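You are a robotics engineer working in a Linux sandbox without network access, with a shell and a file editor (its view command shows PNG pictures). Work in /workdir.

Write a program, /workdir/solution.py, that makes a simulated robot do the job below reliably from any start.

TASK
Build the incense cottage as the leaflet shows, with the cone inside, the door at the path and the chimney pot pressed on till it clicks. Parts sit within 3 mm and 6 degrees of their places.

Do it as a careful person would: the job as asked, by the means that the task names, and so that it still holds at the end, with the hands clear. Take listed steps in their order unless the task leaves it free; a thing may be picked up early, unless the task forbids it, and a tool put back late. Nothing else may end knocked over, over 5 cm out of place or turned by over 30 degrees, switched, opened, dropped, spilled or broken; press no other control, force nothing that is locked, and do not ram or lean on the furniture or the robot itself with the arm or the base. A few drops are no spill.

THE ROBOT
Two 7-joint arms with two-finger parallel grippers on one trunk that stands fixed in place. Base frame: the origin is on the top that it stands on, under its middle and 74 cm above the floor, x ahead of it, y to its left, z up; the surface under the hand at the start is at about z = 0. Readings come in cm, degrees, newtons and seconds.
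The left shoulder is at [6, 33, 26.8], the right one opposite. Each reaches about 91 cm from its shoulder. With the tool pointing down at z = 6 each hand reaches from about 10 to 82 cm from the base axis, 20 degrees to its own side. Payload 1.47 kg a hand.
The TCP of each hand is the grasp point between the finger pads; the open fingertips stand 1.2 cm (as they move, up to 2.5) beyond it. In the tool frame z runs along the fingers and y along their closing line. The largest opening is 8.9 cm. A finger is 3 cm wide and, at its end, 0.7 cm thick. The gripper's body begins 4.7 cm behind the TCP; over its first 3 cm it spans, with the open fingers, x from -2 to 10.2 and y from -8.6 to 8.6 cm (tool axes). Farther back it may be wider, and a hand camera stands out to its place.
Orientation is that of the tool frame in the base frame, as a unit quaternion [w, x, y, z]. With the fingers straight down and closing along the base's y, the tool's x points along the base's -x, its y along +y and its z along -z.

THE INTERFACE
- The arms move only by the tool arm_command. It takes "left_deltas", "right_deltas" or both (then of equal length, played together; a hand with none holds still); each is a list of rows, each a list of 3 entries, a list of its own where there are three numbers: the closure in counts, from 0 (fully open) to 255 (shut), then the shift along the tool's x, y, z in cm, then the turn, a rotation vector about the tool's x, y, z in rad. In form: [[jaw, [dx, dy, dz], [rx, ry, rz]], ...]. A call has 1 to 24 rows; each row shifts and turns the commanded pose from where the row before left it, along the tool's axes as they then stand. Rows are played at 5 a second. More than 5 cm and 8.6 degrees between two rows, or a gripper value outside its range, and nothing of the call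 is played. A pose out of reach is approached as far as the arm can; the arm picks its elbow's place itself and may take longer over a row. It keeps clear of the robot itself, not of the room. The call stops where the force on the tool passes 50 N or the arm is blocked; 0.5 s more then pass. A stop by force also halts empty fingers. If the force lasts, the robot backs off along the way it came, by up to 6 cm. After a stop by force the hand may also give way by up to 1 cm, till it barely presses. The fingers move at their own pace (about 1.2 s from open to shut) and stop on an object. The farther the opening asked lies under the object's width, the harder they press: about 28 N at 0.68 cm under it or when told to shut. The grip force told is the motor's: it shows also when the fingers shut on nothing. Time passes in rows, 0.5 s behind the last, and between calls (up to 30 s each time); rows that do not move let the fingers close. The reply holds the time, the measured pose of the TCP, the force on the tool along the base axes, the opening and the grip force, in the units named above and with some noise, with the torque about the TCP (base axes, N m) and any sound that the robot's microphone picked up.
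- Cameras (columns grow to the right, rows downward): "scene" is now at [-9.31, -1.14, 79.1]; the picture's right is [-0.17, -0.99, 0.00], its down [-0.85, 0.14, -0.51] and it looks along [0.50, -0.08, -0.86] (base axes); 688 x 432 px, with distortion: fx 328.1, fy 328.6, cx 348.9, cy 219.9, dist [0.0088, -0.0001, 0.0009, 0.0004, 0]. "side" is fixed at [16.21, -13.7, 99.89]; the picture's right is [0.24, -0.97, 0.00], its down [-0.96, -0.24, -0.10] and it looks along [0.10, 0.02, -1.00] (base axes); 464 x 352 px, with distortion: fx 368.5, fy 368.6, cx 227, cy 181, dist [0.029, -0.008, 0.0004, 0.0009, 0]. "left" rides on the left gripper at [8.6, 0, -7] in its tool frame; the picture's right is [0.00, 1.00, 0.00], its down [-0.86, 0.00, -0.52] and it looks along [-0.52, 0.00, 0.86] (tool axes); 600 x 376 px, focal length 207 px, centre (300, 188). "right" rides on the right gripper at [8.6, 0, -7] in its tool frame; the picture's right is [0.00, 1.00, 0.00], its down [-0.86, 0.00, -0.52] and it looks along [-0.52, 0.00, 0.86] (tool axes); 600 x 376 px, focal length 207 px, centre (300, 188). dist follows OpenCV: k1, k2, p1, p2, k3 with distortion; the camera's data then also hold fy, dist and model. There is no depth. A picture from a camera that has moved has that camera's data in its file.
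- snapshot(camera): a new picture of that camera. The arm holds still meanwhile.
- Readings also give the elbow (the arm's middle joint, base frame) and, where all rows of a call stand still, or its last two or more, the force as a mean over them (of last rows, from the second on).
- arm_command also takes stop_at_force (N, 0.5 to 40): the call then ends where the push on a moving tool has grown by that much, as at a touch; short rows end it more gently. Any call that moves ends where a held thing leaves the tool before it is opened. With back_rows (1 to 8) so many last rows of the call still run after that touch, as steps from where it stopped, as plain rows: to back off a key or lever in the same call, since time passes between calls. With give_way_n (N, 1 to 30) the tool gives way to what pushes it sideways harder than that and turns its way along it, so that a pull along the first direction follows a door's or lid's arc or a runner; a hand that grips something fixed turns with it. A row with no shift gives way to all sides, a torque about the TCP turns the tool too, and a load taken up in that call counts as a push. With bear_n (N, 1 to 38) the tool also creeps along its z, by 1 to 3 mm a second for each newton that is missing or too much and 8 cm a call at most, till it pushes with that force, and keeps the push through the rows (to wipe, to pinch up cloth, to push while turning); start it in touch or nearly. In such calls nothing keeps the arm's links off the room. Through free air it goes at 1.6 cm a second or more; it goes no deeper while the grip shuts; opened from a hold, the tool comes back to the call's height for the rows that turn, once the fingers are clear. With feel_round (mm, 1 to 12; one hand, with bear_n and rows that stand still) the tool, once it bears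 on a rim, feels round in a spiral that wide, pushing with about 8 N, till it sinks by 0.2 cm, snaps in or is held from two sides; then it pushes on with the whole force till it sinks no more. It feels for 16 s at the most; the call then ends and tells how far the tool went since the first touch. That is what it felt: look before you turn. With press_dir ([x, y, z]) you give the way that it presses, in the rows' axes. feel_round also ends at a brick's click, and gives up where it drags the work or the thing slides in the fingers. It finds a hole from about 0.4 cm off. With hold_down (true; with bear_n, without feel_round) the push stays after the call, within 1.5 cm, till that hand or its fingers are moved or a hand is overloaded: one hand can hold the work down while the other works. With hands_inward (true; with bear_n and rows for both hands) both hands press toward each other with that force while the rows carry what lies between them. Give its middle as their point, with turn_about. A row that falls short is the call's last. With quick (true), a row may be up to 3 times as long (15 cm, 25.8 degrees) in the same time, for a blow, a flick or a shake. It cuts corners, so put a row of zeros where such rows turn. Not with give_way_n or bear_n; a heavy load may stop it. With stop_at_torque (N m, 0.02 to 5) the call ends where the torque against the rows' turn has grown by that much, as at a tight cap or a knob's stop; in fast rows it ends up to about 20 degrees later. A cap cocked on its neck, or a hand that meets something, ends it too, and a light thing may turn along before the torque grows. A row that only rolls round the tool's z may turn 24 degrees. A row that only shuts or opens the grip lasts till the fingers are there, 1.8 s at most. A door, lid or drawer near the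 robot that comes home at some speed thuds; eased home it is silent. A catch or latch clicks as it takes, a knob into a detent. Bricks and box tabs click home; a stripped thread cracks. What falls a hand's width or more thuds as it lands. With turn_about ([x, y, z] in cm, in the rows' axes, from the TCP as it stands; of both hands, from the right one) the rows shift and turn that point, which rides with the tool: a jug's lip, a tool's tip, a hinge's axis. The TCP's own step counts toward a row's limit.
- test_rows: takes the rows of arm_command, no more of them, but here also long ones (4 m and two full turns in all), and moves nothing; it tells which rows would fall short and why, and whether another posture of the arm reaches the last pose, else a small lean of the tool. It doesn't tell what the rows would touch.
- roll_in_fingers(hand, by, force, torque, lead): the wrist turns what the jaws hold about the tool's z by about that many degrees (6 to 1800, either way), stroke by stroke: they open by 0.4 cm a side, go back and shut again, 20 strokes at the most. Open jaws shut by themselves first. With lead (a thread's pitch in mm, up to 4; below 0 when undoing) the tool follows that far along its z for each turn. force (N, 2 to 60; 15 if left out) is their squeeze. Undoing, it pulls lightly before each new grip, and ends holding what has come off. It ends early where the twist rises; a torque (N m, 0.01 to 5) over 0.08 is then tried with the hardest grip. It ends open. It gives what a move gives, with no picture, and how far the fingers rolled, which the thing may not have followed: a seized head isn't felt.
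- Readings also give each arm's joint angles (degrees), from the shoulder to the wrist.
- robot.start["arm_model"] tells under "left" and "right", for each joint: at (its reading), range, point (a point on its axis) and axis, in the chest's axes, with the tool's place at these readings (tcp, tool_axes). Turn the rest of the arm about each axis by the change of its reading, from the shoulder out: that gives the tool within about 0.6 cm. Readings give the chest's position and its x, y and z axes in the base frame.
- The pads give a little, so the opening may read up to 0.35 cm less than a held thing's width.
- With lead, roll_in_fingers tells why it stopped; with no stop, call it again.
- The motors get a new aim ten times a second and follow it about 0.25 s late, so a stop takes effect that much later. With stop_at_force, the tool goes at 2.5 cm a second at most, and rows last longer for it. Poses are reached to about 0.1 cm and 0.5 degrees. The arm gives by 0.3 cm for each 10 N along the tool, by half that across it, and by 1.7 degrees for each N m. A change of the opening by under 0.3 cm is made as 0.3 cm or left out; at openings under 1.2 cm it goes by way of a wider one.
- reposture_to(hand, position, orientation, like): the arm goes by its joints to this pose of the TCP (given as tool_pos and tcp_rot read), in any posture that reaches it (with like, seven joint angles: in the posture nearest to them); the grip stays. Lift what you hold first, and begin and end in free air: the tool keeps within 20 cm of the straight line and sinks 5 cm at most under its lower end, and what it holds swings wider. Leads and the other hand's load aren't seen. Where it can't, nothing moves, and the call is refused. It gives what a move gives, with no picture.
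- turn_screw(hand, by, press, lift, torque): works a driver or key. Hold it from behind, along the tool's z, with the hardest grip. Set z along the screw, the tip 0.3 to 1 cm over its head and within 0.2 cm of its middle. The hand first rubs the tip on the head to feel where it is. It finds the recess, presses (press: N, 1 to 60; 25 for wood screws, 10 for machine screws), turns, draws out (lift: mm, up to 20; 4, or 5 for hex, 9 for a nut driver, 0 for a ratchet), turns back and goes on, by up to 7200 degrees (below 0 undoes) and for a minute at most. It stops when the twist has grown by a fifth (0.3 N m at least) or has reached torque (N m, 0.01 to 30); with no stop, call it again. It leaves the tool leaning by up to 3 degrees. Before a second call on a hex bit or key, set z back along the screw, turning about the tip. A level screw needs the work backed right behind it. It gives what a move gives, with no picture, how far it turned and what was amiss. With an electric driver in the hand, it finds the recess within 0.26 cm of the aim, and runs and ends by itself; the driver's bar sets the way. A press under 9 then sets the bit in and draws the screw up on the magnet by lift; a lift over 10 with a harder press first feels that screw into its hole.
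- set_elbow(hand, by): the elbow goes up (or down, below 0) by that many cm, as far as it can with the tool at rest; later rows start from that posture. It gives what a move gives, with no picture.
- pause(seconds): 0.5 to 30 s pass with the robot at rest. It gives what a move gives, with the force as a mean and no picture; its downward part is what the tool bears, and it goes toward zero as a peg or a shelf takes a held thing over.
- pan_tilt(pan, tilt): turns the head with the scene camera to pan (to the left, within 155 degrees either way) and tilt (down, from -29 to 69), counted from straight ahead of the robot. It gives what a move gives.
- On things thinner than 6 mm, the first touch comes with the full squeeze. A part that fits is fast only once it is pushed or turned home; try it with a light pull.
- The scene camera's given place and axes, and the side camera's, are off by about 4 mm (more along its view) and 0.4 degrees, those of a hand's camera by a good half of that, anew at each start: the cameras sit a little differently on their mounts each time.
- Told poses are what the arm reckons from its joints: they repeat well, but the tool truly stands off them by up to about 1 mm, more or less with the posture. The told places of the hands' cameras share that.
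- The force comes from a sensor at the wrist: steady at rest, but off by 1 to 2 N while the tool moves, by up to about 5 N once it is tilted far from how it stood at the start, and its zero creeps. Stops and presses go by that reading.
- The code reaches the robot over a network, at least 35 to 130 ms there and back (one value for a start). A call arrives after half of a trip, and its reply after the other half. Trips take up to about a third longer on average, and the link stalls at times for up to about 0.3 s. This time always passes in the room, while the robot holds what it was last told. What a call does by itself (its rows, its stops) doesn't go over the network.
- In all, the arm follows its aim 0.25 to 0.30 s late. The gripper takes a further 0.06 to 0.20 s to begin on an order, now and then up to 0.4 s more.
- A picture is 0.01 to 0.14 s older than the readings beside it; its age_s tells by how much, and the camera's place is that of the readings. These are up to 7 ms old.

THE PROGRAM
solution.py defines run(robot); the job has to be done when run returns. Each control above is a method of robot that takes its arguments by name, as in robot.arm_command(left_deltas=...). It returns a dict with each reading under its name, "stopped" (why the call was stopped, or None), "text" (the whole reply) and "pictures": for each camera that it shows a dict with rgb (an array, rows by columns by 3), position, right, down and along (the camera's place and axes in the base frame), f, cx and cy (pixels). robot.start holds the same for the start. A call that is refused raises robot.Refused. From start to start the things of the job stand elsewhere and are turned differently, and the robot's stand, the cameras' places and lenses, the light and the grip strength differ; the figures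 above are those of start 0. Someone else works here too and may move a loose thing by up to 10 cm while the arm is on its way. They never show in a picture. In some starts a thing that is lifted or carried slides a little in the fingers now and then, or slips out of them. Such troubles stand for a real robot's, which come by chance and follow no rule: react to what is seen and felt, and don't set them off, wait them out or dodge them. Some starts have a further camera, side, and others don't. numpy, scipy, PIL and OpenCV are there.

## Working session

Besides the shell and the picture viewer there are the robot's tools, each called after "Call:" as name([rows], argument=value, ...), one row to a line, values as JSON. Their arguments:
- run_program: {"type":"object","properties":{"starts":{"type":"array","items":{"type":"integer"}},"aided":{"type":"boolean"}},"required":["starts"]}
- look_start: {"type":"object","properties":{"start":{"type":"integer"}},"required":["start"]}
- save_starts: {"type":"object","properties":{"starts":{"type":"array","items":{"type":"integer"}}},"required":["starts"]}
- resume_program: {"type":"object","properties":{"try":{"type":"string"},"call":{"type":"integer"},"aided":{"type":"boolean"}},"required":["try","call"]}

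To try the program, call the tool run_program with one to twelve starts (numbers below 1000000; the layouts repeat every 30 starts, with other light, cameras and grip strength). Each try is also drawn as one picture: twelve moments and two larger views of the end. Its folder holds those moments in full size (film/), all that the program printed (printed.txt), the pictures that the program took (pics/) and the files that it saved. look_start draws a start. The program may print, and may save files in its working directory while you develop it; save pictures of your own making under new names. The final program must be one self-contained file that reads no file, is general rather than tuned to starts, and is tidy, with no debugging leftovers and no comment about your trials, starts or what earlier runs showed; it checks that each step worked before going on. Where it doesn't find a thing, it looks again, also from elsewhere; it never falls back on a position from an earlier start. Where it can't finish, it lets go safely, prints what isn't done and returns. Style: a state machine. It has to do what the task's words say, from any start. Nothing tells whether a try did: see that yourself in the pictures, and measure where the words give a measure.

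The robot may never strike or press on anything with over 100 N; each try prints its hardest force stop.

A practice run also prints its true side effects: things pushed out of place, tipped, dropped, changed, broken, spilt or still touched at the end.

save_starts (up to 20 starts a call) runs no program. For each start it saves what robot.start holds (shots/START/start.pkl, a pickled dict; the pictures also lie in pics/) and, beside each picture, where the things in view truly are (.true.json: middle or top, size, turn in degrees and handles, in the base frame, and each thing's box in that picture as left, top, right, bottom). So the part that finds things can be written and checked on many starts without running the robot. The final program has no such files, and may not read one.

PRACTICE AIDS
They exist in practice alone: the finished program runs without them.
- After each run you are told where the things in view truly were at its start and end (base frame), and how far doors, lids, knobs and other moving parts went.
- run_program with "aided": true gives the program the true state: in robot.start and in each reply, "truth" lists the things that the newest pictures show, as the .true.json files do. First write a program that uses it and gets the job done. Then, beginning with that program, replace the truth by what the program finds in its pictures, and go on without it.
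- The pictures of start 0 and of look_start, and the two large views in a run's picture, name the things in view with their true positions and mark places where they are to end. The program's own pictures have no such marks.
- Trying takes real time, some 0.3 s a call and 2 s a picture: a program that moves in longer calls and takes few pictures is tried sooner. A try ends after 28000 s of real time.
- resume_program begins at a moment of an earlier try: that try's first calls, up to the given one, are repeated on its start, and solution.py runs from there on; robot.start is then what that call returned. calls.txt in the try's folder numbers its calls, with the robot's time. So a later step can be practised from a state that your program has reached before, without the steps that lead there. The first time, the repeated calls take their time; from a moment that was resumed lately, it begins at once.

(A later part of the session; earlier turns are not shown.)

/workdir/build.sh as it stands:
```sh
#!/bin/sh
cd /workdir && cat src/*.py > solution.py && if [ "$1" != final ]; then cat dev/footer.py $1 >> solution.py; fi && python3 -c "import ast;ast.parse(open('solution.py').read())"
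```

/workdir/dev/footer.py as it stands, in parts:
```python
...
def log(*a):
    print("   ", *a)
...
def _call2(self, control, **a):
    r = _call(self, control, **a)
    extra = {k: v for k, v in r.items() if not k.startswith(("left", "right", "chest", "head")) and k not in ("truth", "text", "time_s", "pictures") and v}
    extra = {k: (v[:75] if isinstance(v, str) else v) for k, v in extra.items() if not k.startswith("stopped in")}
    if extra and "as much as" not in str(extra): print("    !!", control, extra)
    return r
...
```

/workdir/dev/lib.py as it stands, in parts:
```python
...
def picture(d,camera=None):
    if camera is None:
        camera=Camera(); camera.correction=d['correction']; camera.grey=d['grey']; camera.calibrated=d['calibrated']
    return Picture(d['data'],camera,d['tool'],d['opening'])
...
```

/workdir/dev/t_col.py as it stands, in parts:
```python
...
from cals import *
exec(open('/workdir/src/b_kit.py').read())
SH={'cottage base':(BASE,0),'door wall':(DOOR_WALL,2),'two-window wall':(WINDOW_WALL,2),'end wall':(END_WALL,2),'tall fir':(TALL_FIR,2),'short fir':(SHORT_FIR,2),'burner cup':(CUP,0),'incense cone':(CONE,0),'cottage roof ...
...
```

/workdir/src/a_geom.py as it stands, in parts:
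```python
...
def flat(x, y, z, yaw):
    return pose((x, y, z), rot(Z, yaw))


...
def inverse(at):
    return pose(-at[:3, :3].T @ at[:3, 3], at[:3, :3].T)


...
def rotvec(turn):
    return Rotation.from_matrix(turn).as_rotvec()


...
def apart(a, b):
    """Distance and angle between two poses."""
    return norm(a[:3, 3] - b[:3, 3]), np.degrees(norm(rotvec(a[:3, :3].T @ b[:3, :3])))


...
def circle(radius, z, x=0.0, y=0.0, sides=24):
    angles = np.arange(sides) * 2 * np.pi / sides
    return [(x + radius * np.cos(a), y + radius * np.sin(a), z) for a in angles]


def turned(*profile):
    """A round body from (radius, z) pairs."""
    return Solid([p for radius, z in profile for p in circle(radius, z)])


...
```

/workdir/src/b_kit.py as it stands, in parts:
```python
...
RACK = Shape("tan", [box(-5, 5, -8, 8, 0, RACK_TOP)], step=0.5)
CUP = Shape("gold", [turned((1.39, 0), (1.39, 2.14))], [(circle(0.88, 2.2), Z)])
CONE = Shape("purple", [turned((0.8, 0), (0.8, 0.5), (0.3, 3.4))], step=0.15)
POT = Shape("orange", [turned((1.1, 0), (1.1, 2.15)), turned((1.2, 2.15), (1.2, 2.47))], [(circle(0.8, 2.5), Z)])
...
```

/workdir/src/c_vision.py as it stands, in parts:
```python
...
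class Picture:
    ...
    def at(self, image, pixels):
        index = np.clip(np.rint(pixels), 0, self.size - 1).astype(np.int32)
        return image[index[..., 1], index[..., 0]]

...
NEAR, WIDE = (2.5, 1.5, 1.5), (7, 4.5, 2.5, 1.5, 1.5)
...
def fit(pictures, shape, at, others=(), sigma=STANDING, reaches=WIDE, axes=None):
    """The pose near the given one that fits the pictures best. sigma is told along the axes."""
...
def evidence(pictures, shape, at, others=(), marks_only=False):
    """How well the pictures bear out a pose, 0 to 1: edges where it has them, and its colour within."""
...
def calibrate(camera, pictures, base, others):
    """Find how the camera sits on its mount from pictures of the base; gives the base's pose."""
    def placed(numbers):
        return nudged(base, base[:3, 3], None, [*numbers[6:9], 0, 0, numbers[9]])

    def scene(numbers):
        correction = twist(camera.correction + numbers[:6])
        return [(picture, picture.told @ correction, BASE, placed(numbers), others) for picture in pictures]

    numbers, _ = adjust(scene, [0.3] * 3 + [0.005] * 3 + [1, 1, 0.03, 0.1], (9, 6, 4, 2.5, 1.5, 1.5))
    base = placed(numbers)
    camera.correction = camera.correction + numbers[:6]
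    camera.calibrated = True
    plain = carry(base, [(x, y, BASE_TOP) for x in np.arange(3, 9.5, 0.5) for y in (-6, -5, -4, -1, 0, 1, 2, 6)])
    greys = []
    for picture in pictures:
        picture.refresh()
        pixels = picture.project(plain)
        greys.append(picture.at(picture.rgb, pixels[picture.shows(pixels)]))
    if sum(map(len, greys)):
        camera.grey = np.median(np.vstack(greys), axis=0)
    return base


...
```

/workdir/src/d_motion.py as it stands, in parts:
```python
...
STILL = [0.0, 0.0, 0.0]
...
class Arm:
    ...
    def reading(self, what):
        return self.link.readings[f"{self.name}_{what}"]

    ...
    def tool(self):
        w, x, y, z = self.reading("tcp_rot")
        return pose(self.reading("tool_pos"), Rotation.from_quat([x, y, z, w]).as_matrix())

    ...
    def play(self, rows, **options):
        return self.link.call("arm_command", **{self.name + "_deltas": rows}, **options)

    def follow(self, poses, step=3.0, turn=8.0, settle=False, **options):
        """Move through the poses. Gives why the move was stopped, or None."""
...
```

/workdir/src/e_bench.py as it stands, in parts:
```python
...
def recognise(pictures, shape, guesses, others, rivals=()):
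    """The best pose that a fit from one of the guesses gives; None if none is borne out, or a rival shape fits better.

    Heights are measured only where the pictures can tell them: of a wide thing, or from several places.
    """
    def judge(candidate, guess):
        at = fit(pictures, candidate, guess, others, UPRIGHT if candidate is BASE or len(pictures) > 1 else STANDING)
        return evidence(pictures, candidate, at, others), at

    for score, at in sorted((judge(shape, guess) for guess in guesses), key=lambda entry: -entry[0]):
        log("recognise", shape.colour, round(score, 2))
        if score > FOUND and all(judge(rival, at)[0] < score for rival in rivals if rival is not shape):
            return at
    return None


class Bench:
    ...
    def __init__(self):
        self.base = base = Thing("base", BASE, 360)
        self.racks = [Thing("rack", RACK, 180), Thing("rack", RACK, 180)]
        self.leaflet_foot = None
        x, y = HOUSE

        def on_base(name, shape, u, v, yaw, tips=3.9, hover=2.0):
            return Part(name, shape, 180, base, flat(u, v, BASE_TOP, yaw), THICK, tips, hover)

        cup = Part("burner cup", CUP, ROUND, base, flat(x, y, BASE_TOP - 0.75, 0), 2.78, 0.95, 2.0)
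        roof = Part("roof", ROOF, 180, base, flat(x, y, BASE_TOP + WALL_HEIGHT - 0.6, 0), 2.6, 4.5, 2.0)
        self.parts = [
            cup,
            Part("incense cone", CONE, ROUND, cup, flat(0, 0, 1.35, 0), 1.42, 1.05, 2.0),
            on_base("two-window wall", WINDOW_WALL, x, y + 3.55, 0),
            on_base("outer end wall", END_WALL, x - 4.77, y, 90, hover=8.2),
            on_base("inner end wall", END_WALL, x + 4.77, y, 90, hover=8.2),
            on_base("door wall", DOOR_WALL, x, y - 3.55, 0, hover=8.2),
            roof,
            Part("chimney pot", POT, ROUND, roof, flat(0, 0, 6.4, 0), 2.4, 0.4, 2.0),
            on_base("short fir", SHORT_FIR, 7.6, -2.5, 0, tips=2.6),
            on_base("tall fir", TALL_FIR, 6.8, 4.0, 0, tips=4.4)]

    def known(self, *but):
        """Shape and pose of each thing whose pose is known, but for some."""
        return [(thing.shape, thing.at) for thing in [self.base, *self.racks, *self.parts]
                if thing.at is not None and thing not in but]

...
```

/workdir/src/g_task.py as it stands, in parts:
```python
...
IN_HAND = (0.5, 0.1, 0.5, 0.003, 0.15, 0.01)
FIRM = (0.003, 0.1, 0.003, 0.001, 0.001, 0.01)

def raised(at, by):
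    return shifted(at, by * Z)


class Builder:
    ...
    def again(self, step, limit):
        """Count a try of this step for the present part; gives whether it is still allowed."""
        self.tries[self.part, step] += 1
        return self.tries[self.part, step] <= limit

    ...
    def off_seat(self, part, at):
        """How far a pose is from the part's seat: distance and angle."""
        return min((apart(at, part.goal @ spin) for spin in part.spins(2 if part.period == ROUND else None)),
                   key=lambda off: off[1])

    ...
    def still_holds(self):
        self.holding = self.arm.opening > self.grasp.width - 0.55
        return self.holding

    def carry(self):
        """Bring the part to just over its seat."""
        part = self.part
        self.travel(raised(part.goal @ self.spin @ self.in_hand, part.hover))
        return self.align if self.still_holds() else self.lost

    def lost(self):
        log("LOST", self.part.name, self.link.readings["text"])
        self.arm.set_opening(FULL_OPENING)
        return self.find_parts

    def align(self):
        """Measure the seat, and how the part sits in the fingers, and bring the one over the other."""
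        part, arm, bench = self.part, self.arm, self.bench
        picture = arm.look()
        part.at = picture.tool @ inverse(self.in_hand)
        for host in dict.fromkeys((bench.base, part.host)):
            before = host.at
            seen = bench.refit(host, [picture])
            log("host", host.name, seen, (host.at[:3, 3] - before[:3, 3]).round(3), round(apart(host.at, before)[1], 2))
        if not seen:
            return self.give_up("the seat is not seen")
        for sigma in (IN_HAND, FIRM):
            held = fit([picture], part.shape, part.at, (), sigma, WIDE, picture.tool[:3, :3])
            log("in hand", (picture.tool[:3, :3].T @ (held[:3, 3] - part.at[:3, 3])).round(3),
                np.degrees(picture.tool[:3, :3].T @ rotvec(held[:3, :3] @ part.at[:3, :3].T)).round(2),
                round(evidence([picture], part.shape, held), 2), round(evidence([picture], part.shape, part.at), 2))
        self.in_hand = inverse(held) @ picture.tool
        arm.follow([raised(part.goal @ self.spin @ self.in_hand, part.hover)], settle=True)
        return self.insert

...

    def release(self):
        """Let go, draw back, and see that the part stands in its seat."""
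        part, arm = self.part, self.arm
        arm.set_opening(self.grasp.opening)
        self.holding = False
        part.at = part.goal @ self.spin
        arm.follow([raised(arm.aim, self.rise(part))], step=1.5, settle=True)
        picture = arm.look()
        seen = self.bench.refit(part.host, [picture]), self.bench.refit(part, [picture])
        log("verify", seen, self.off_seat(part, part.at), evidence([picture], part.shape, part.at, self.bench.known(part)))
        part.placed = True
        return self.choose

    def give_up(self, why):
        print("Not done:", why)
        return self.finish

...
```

View /workdir/view/a.png

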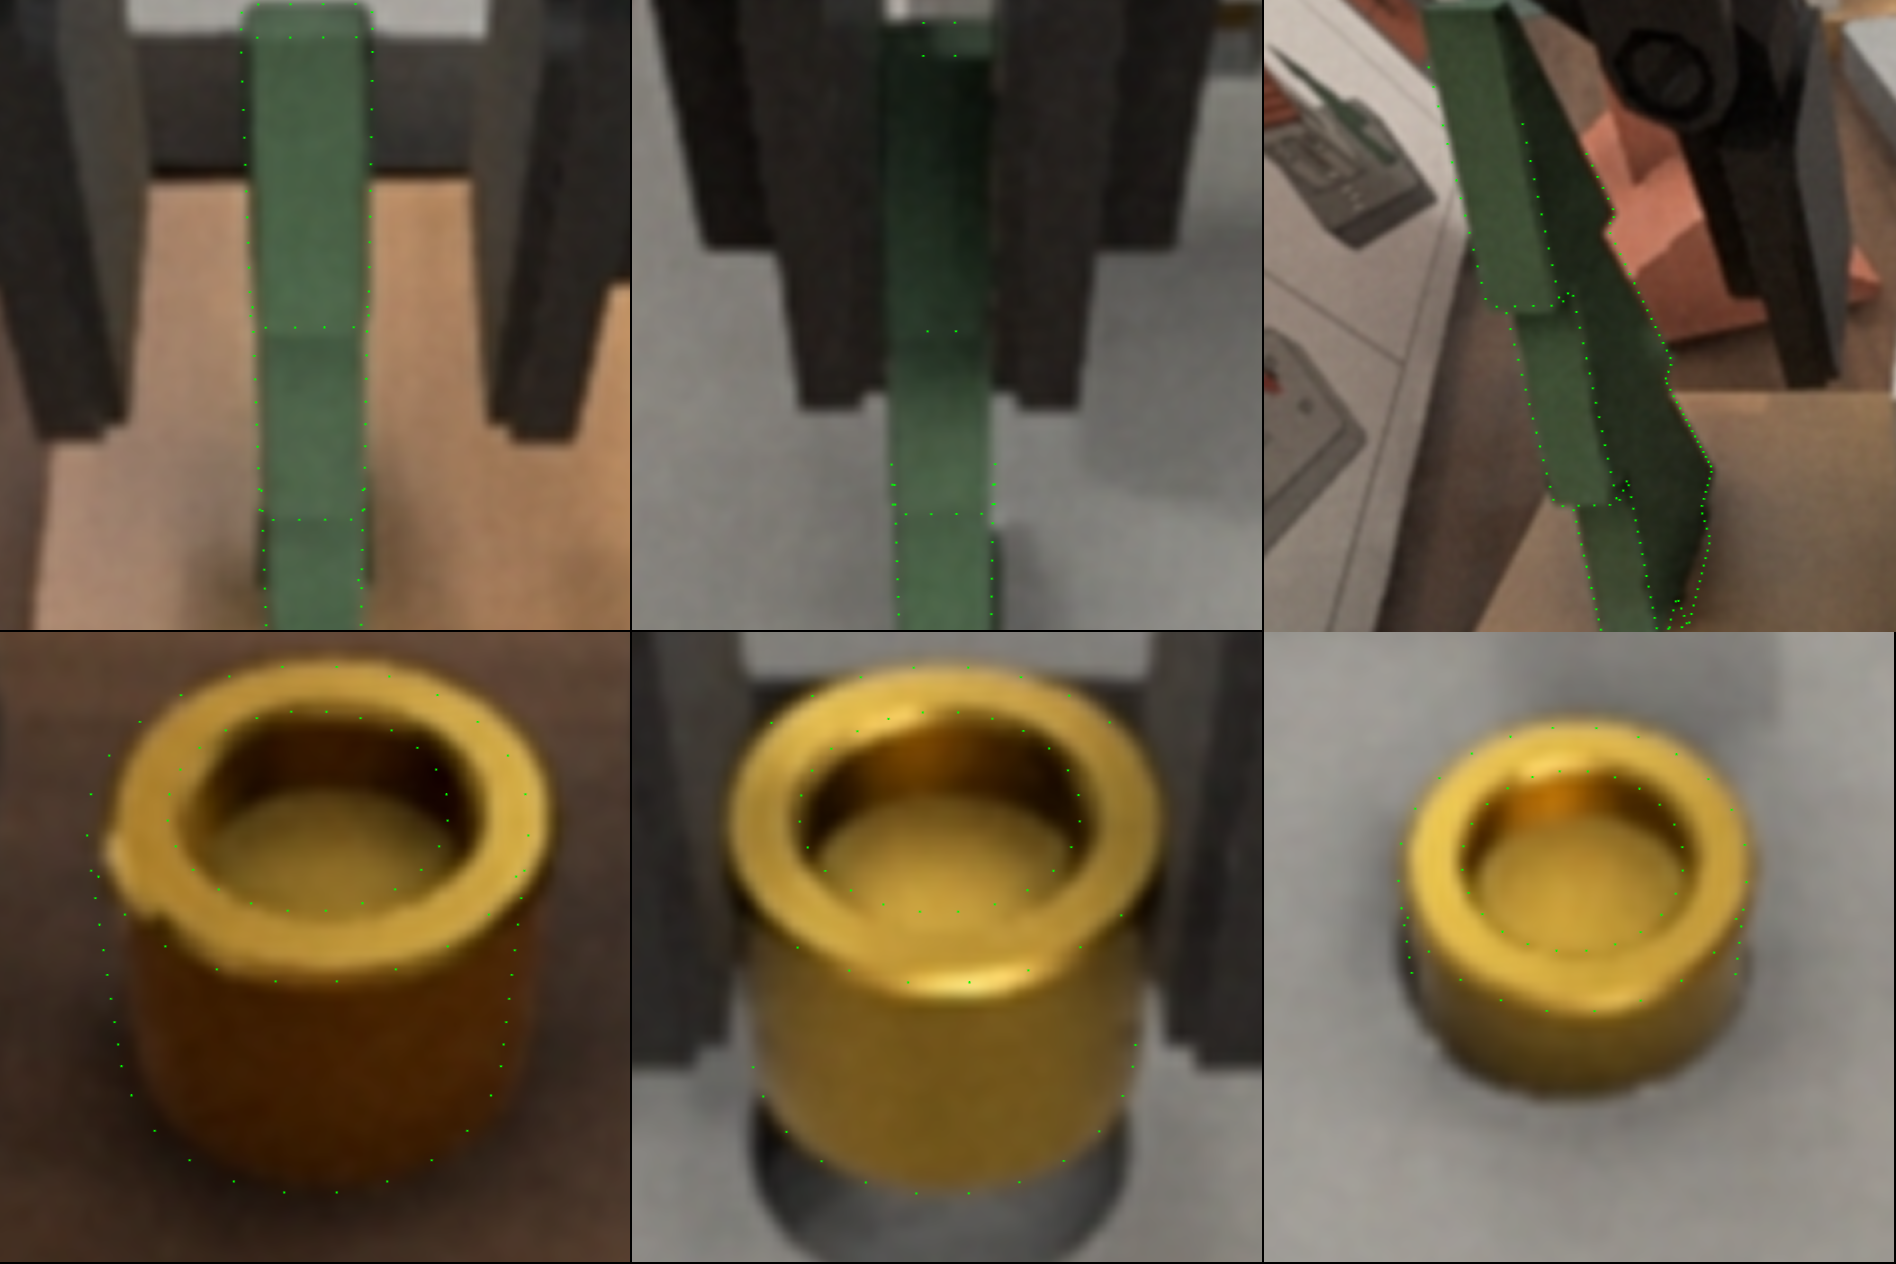

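```bash
cd /workdir && python3 - <<'E'
p='/workdir/src/b_kit.py'; s=open(p).read()
s=s.replace("turned((1.39, 0), (1.39, 2.14))], [(circle(0.88, 2.2), Z)])","turned((1.38, 0), (1.38, 2.17))], [(circle(0.95, 2.18), Z)])")
open(p,'w').write(s)
p='/workdir/src/c_vision.py'; s=open(p).read()
s=s.replace("[*numbers[6:9], 0, 0, numbers[9]])","[*numbers[6:8], -base[2, 3], 0, 0, numbers[8]])").replace("[1, 1, 0.03, 0.1]","[1, 1, 0.1]")
open(p,'w').write(s)
p='/workdir/src/e_bench.py'; s=open(p).read()
s=s.replace("BASE_TOP - 0.75, 0), 2.78, 0.95, 2.0)","BASE_TOP - 0.9, 0), 2.76, 1.1, 2.2)")
s=s.replace("flat(0, 0, 1.35, 0), 1.42, 1.05, 2.0)","flat(0, 0, 1.5, 0), 1.4, 0.95, 2.2)")
s=s.replace("flat(0, 0, 6.4, 0), 2.4, 0.4, 2.0)","flat(0, 0, 6.3, 0), 2.4, 0.5, 2.4)")
s=s.replace("hover=2.0):","hover=2.4):").replace("hover=8.2","hover=8.6").replace("4.77","4.75").replace("2.6, 4.5, 2.0)","2.6, 4.5, 2.2)")
s=s.replace('''        log("recognise", shape.colour, round(score, 2))
''','''        if score < 0.75: log("recognise", shape.colour, round(score, 2))
''')
open(p,'w').write(s)
p='/workdir/src/g_task.py'; s=open(p).read()
a=s.index('        for sigma in (IN_HAND, FIRM):'); b=s.index('    def release(self)')
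s=s[:a]+'''        fits = []
        for sigma in (IN_HAND, SLID, FIRM):
            held = fit([picture], part.shape, part.at, (), sigma, WIDE, picture.tool[:3, :3])
            fits.append((evidence([picture], part.shape, held), held))
            log("in hand", (picture.tool[:3, :3].T @ (carry(held, part.shape.middle) - carry(part.at, part.shape.middle))).round(3),
                np.degrees(picture.tool[:3, :3].T @ rotvec(held[:3, :3] @ part.at[:3, :3].T)).round(2),
                round(fits[-1][0], 2))
        held = fits[2][1] if apart(fits[1][1], fits[2][1])[0] < 0.12 else fits[1][1]
        self.in_hand = inverse(held) @ picture.tool
        arm.follow([raised(part.goal @ self.spin @ self.in_hand, part.hover)], settle=True)
        return self.insert

    def insert(self):
        """Lower the part till it touches, and check that it went in."""
        part, arm = self.part, self.arm
        place = part.goal @ self.spin @ self.in_hand
        stopped = arm.follow([raised(place, 1.5)], step=0.2, stop_at_force=4)
        stopped = stopped or arm.follow([raised(place, -0.6)], step=0.16, stop_at_force=9)
        short = arm.tool[2, 3] - place[2, 3]
        log("insert", bool(stopped), "short", round(short, 3), "xy", (place[:3, :3].T @ (arm.tool[:3, 3] - place[:3, 3])).round(3), arm.reading("ft_force"), arm.reading("wrist_torque"))
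        if not self.still_holds():
            return self.lost
        if 0.35 < short < 1.3:
            r = arm.play([[arm.jaw, STILL, STILL]] * 3, bear_n=8, feel_round=3, press_dir=(arm.tool[:3, :3].T @ -Z).tolist())
            arm.aim = arm.tool
            short = arm.tool[2, 3] - place[2, 3]
            log("felt", "short", round(short, 3), "xy", (place[:3, :3].T @ (arm.tool[:3, 3] - place[:3, 3])).round(3))
        if short < 0.35:
            return self.press if part.shape is POT else self.release
        arm.follow([raised(place, part.hover)], settle=True)
        return self.align if self.again("insert", 2) else self.give_up(f"the {part.name} does not go in")

    def press(self):
        """Press the pot on till it clicks."""
        part, arm = self.part, self.arm
        place = part.goal @ self.spin @ self.in_hand
        for force in (14, 22, 30, 38):
            r = arm.play([[arm.jaw, STILL, STILL]] * 5, bear_n=force, give_way_n=3)
            log("press", force, (arm.tool[:3, 3] - place[:3, 3]).round(2), apart(arm.tool, place)[1], arm.reading("ft_force"), r.get("heard"))
            if r.get("heard"):
                break
        arm.aim = arm.tool
        return self.release

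'''+s[b:]
s=s.replace("FIRM = (","SLID = (0.003, 0.1, 0.5, 0.001, 0.001, 0.01)\nFIRM = (")
s=s.replace('''        log("LOST", self.part.name, self.link.readings["text"])''','''        log("LOST", self.part.name, self.arm.tool[:3, 3])''')
s=s.replace('''        log("verify", seen, self.off_seat(part, part.at), evidence([picture], part.shape, part.at, self.bench.known(part)))''','''        log("verify", seen, np.round(self.off_seat(part, part.at), 2), round(evidence([picture], part.shape, part.at, self.bench.known(part)), 2))''')
open(p,'w').write(s)
p='/workdir/dev/footer.py'; s=open(p).read()
s=s.replace('''    if extra and "as much as" not in str(extra): print("    !!", control, extra)''','''    if "as much as" in extra.get("stopped", ""): del extra["stopped"]
    if extra: print("    !!", control, extra)''').replace("v[:75]","v[:110]")
open(p,'w').write(s)
E
./build.sh
```

```text
(no output)
```

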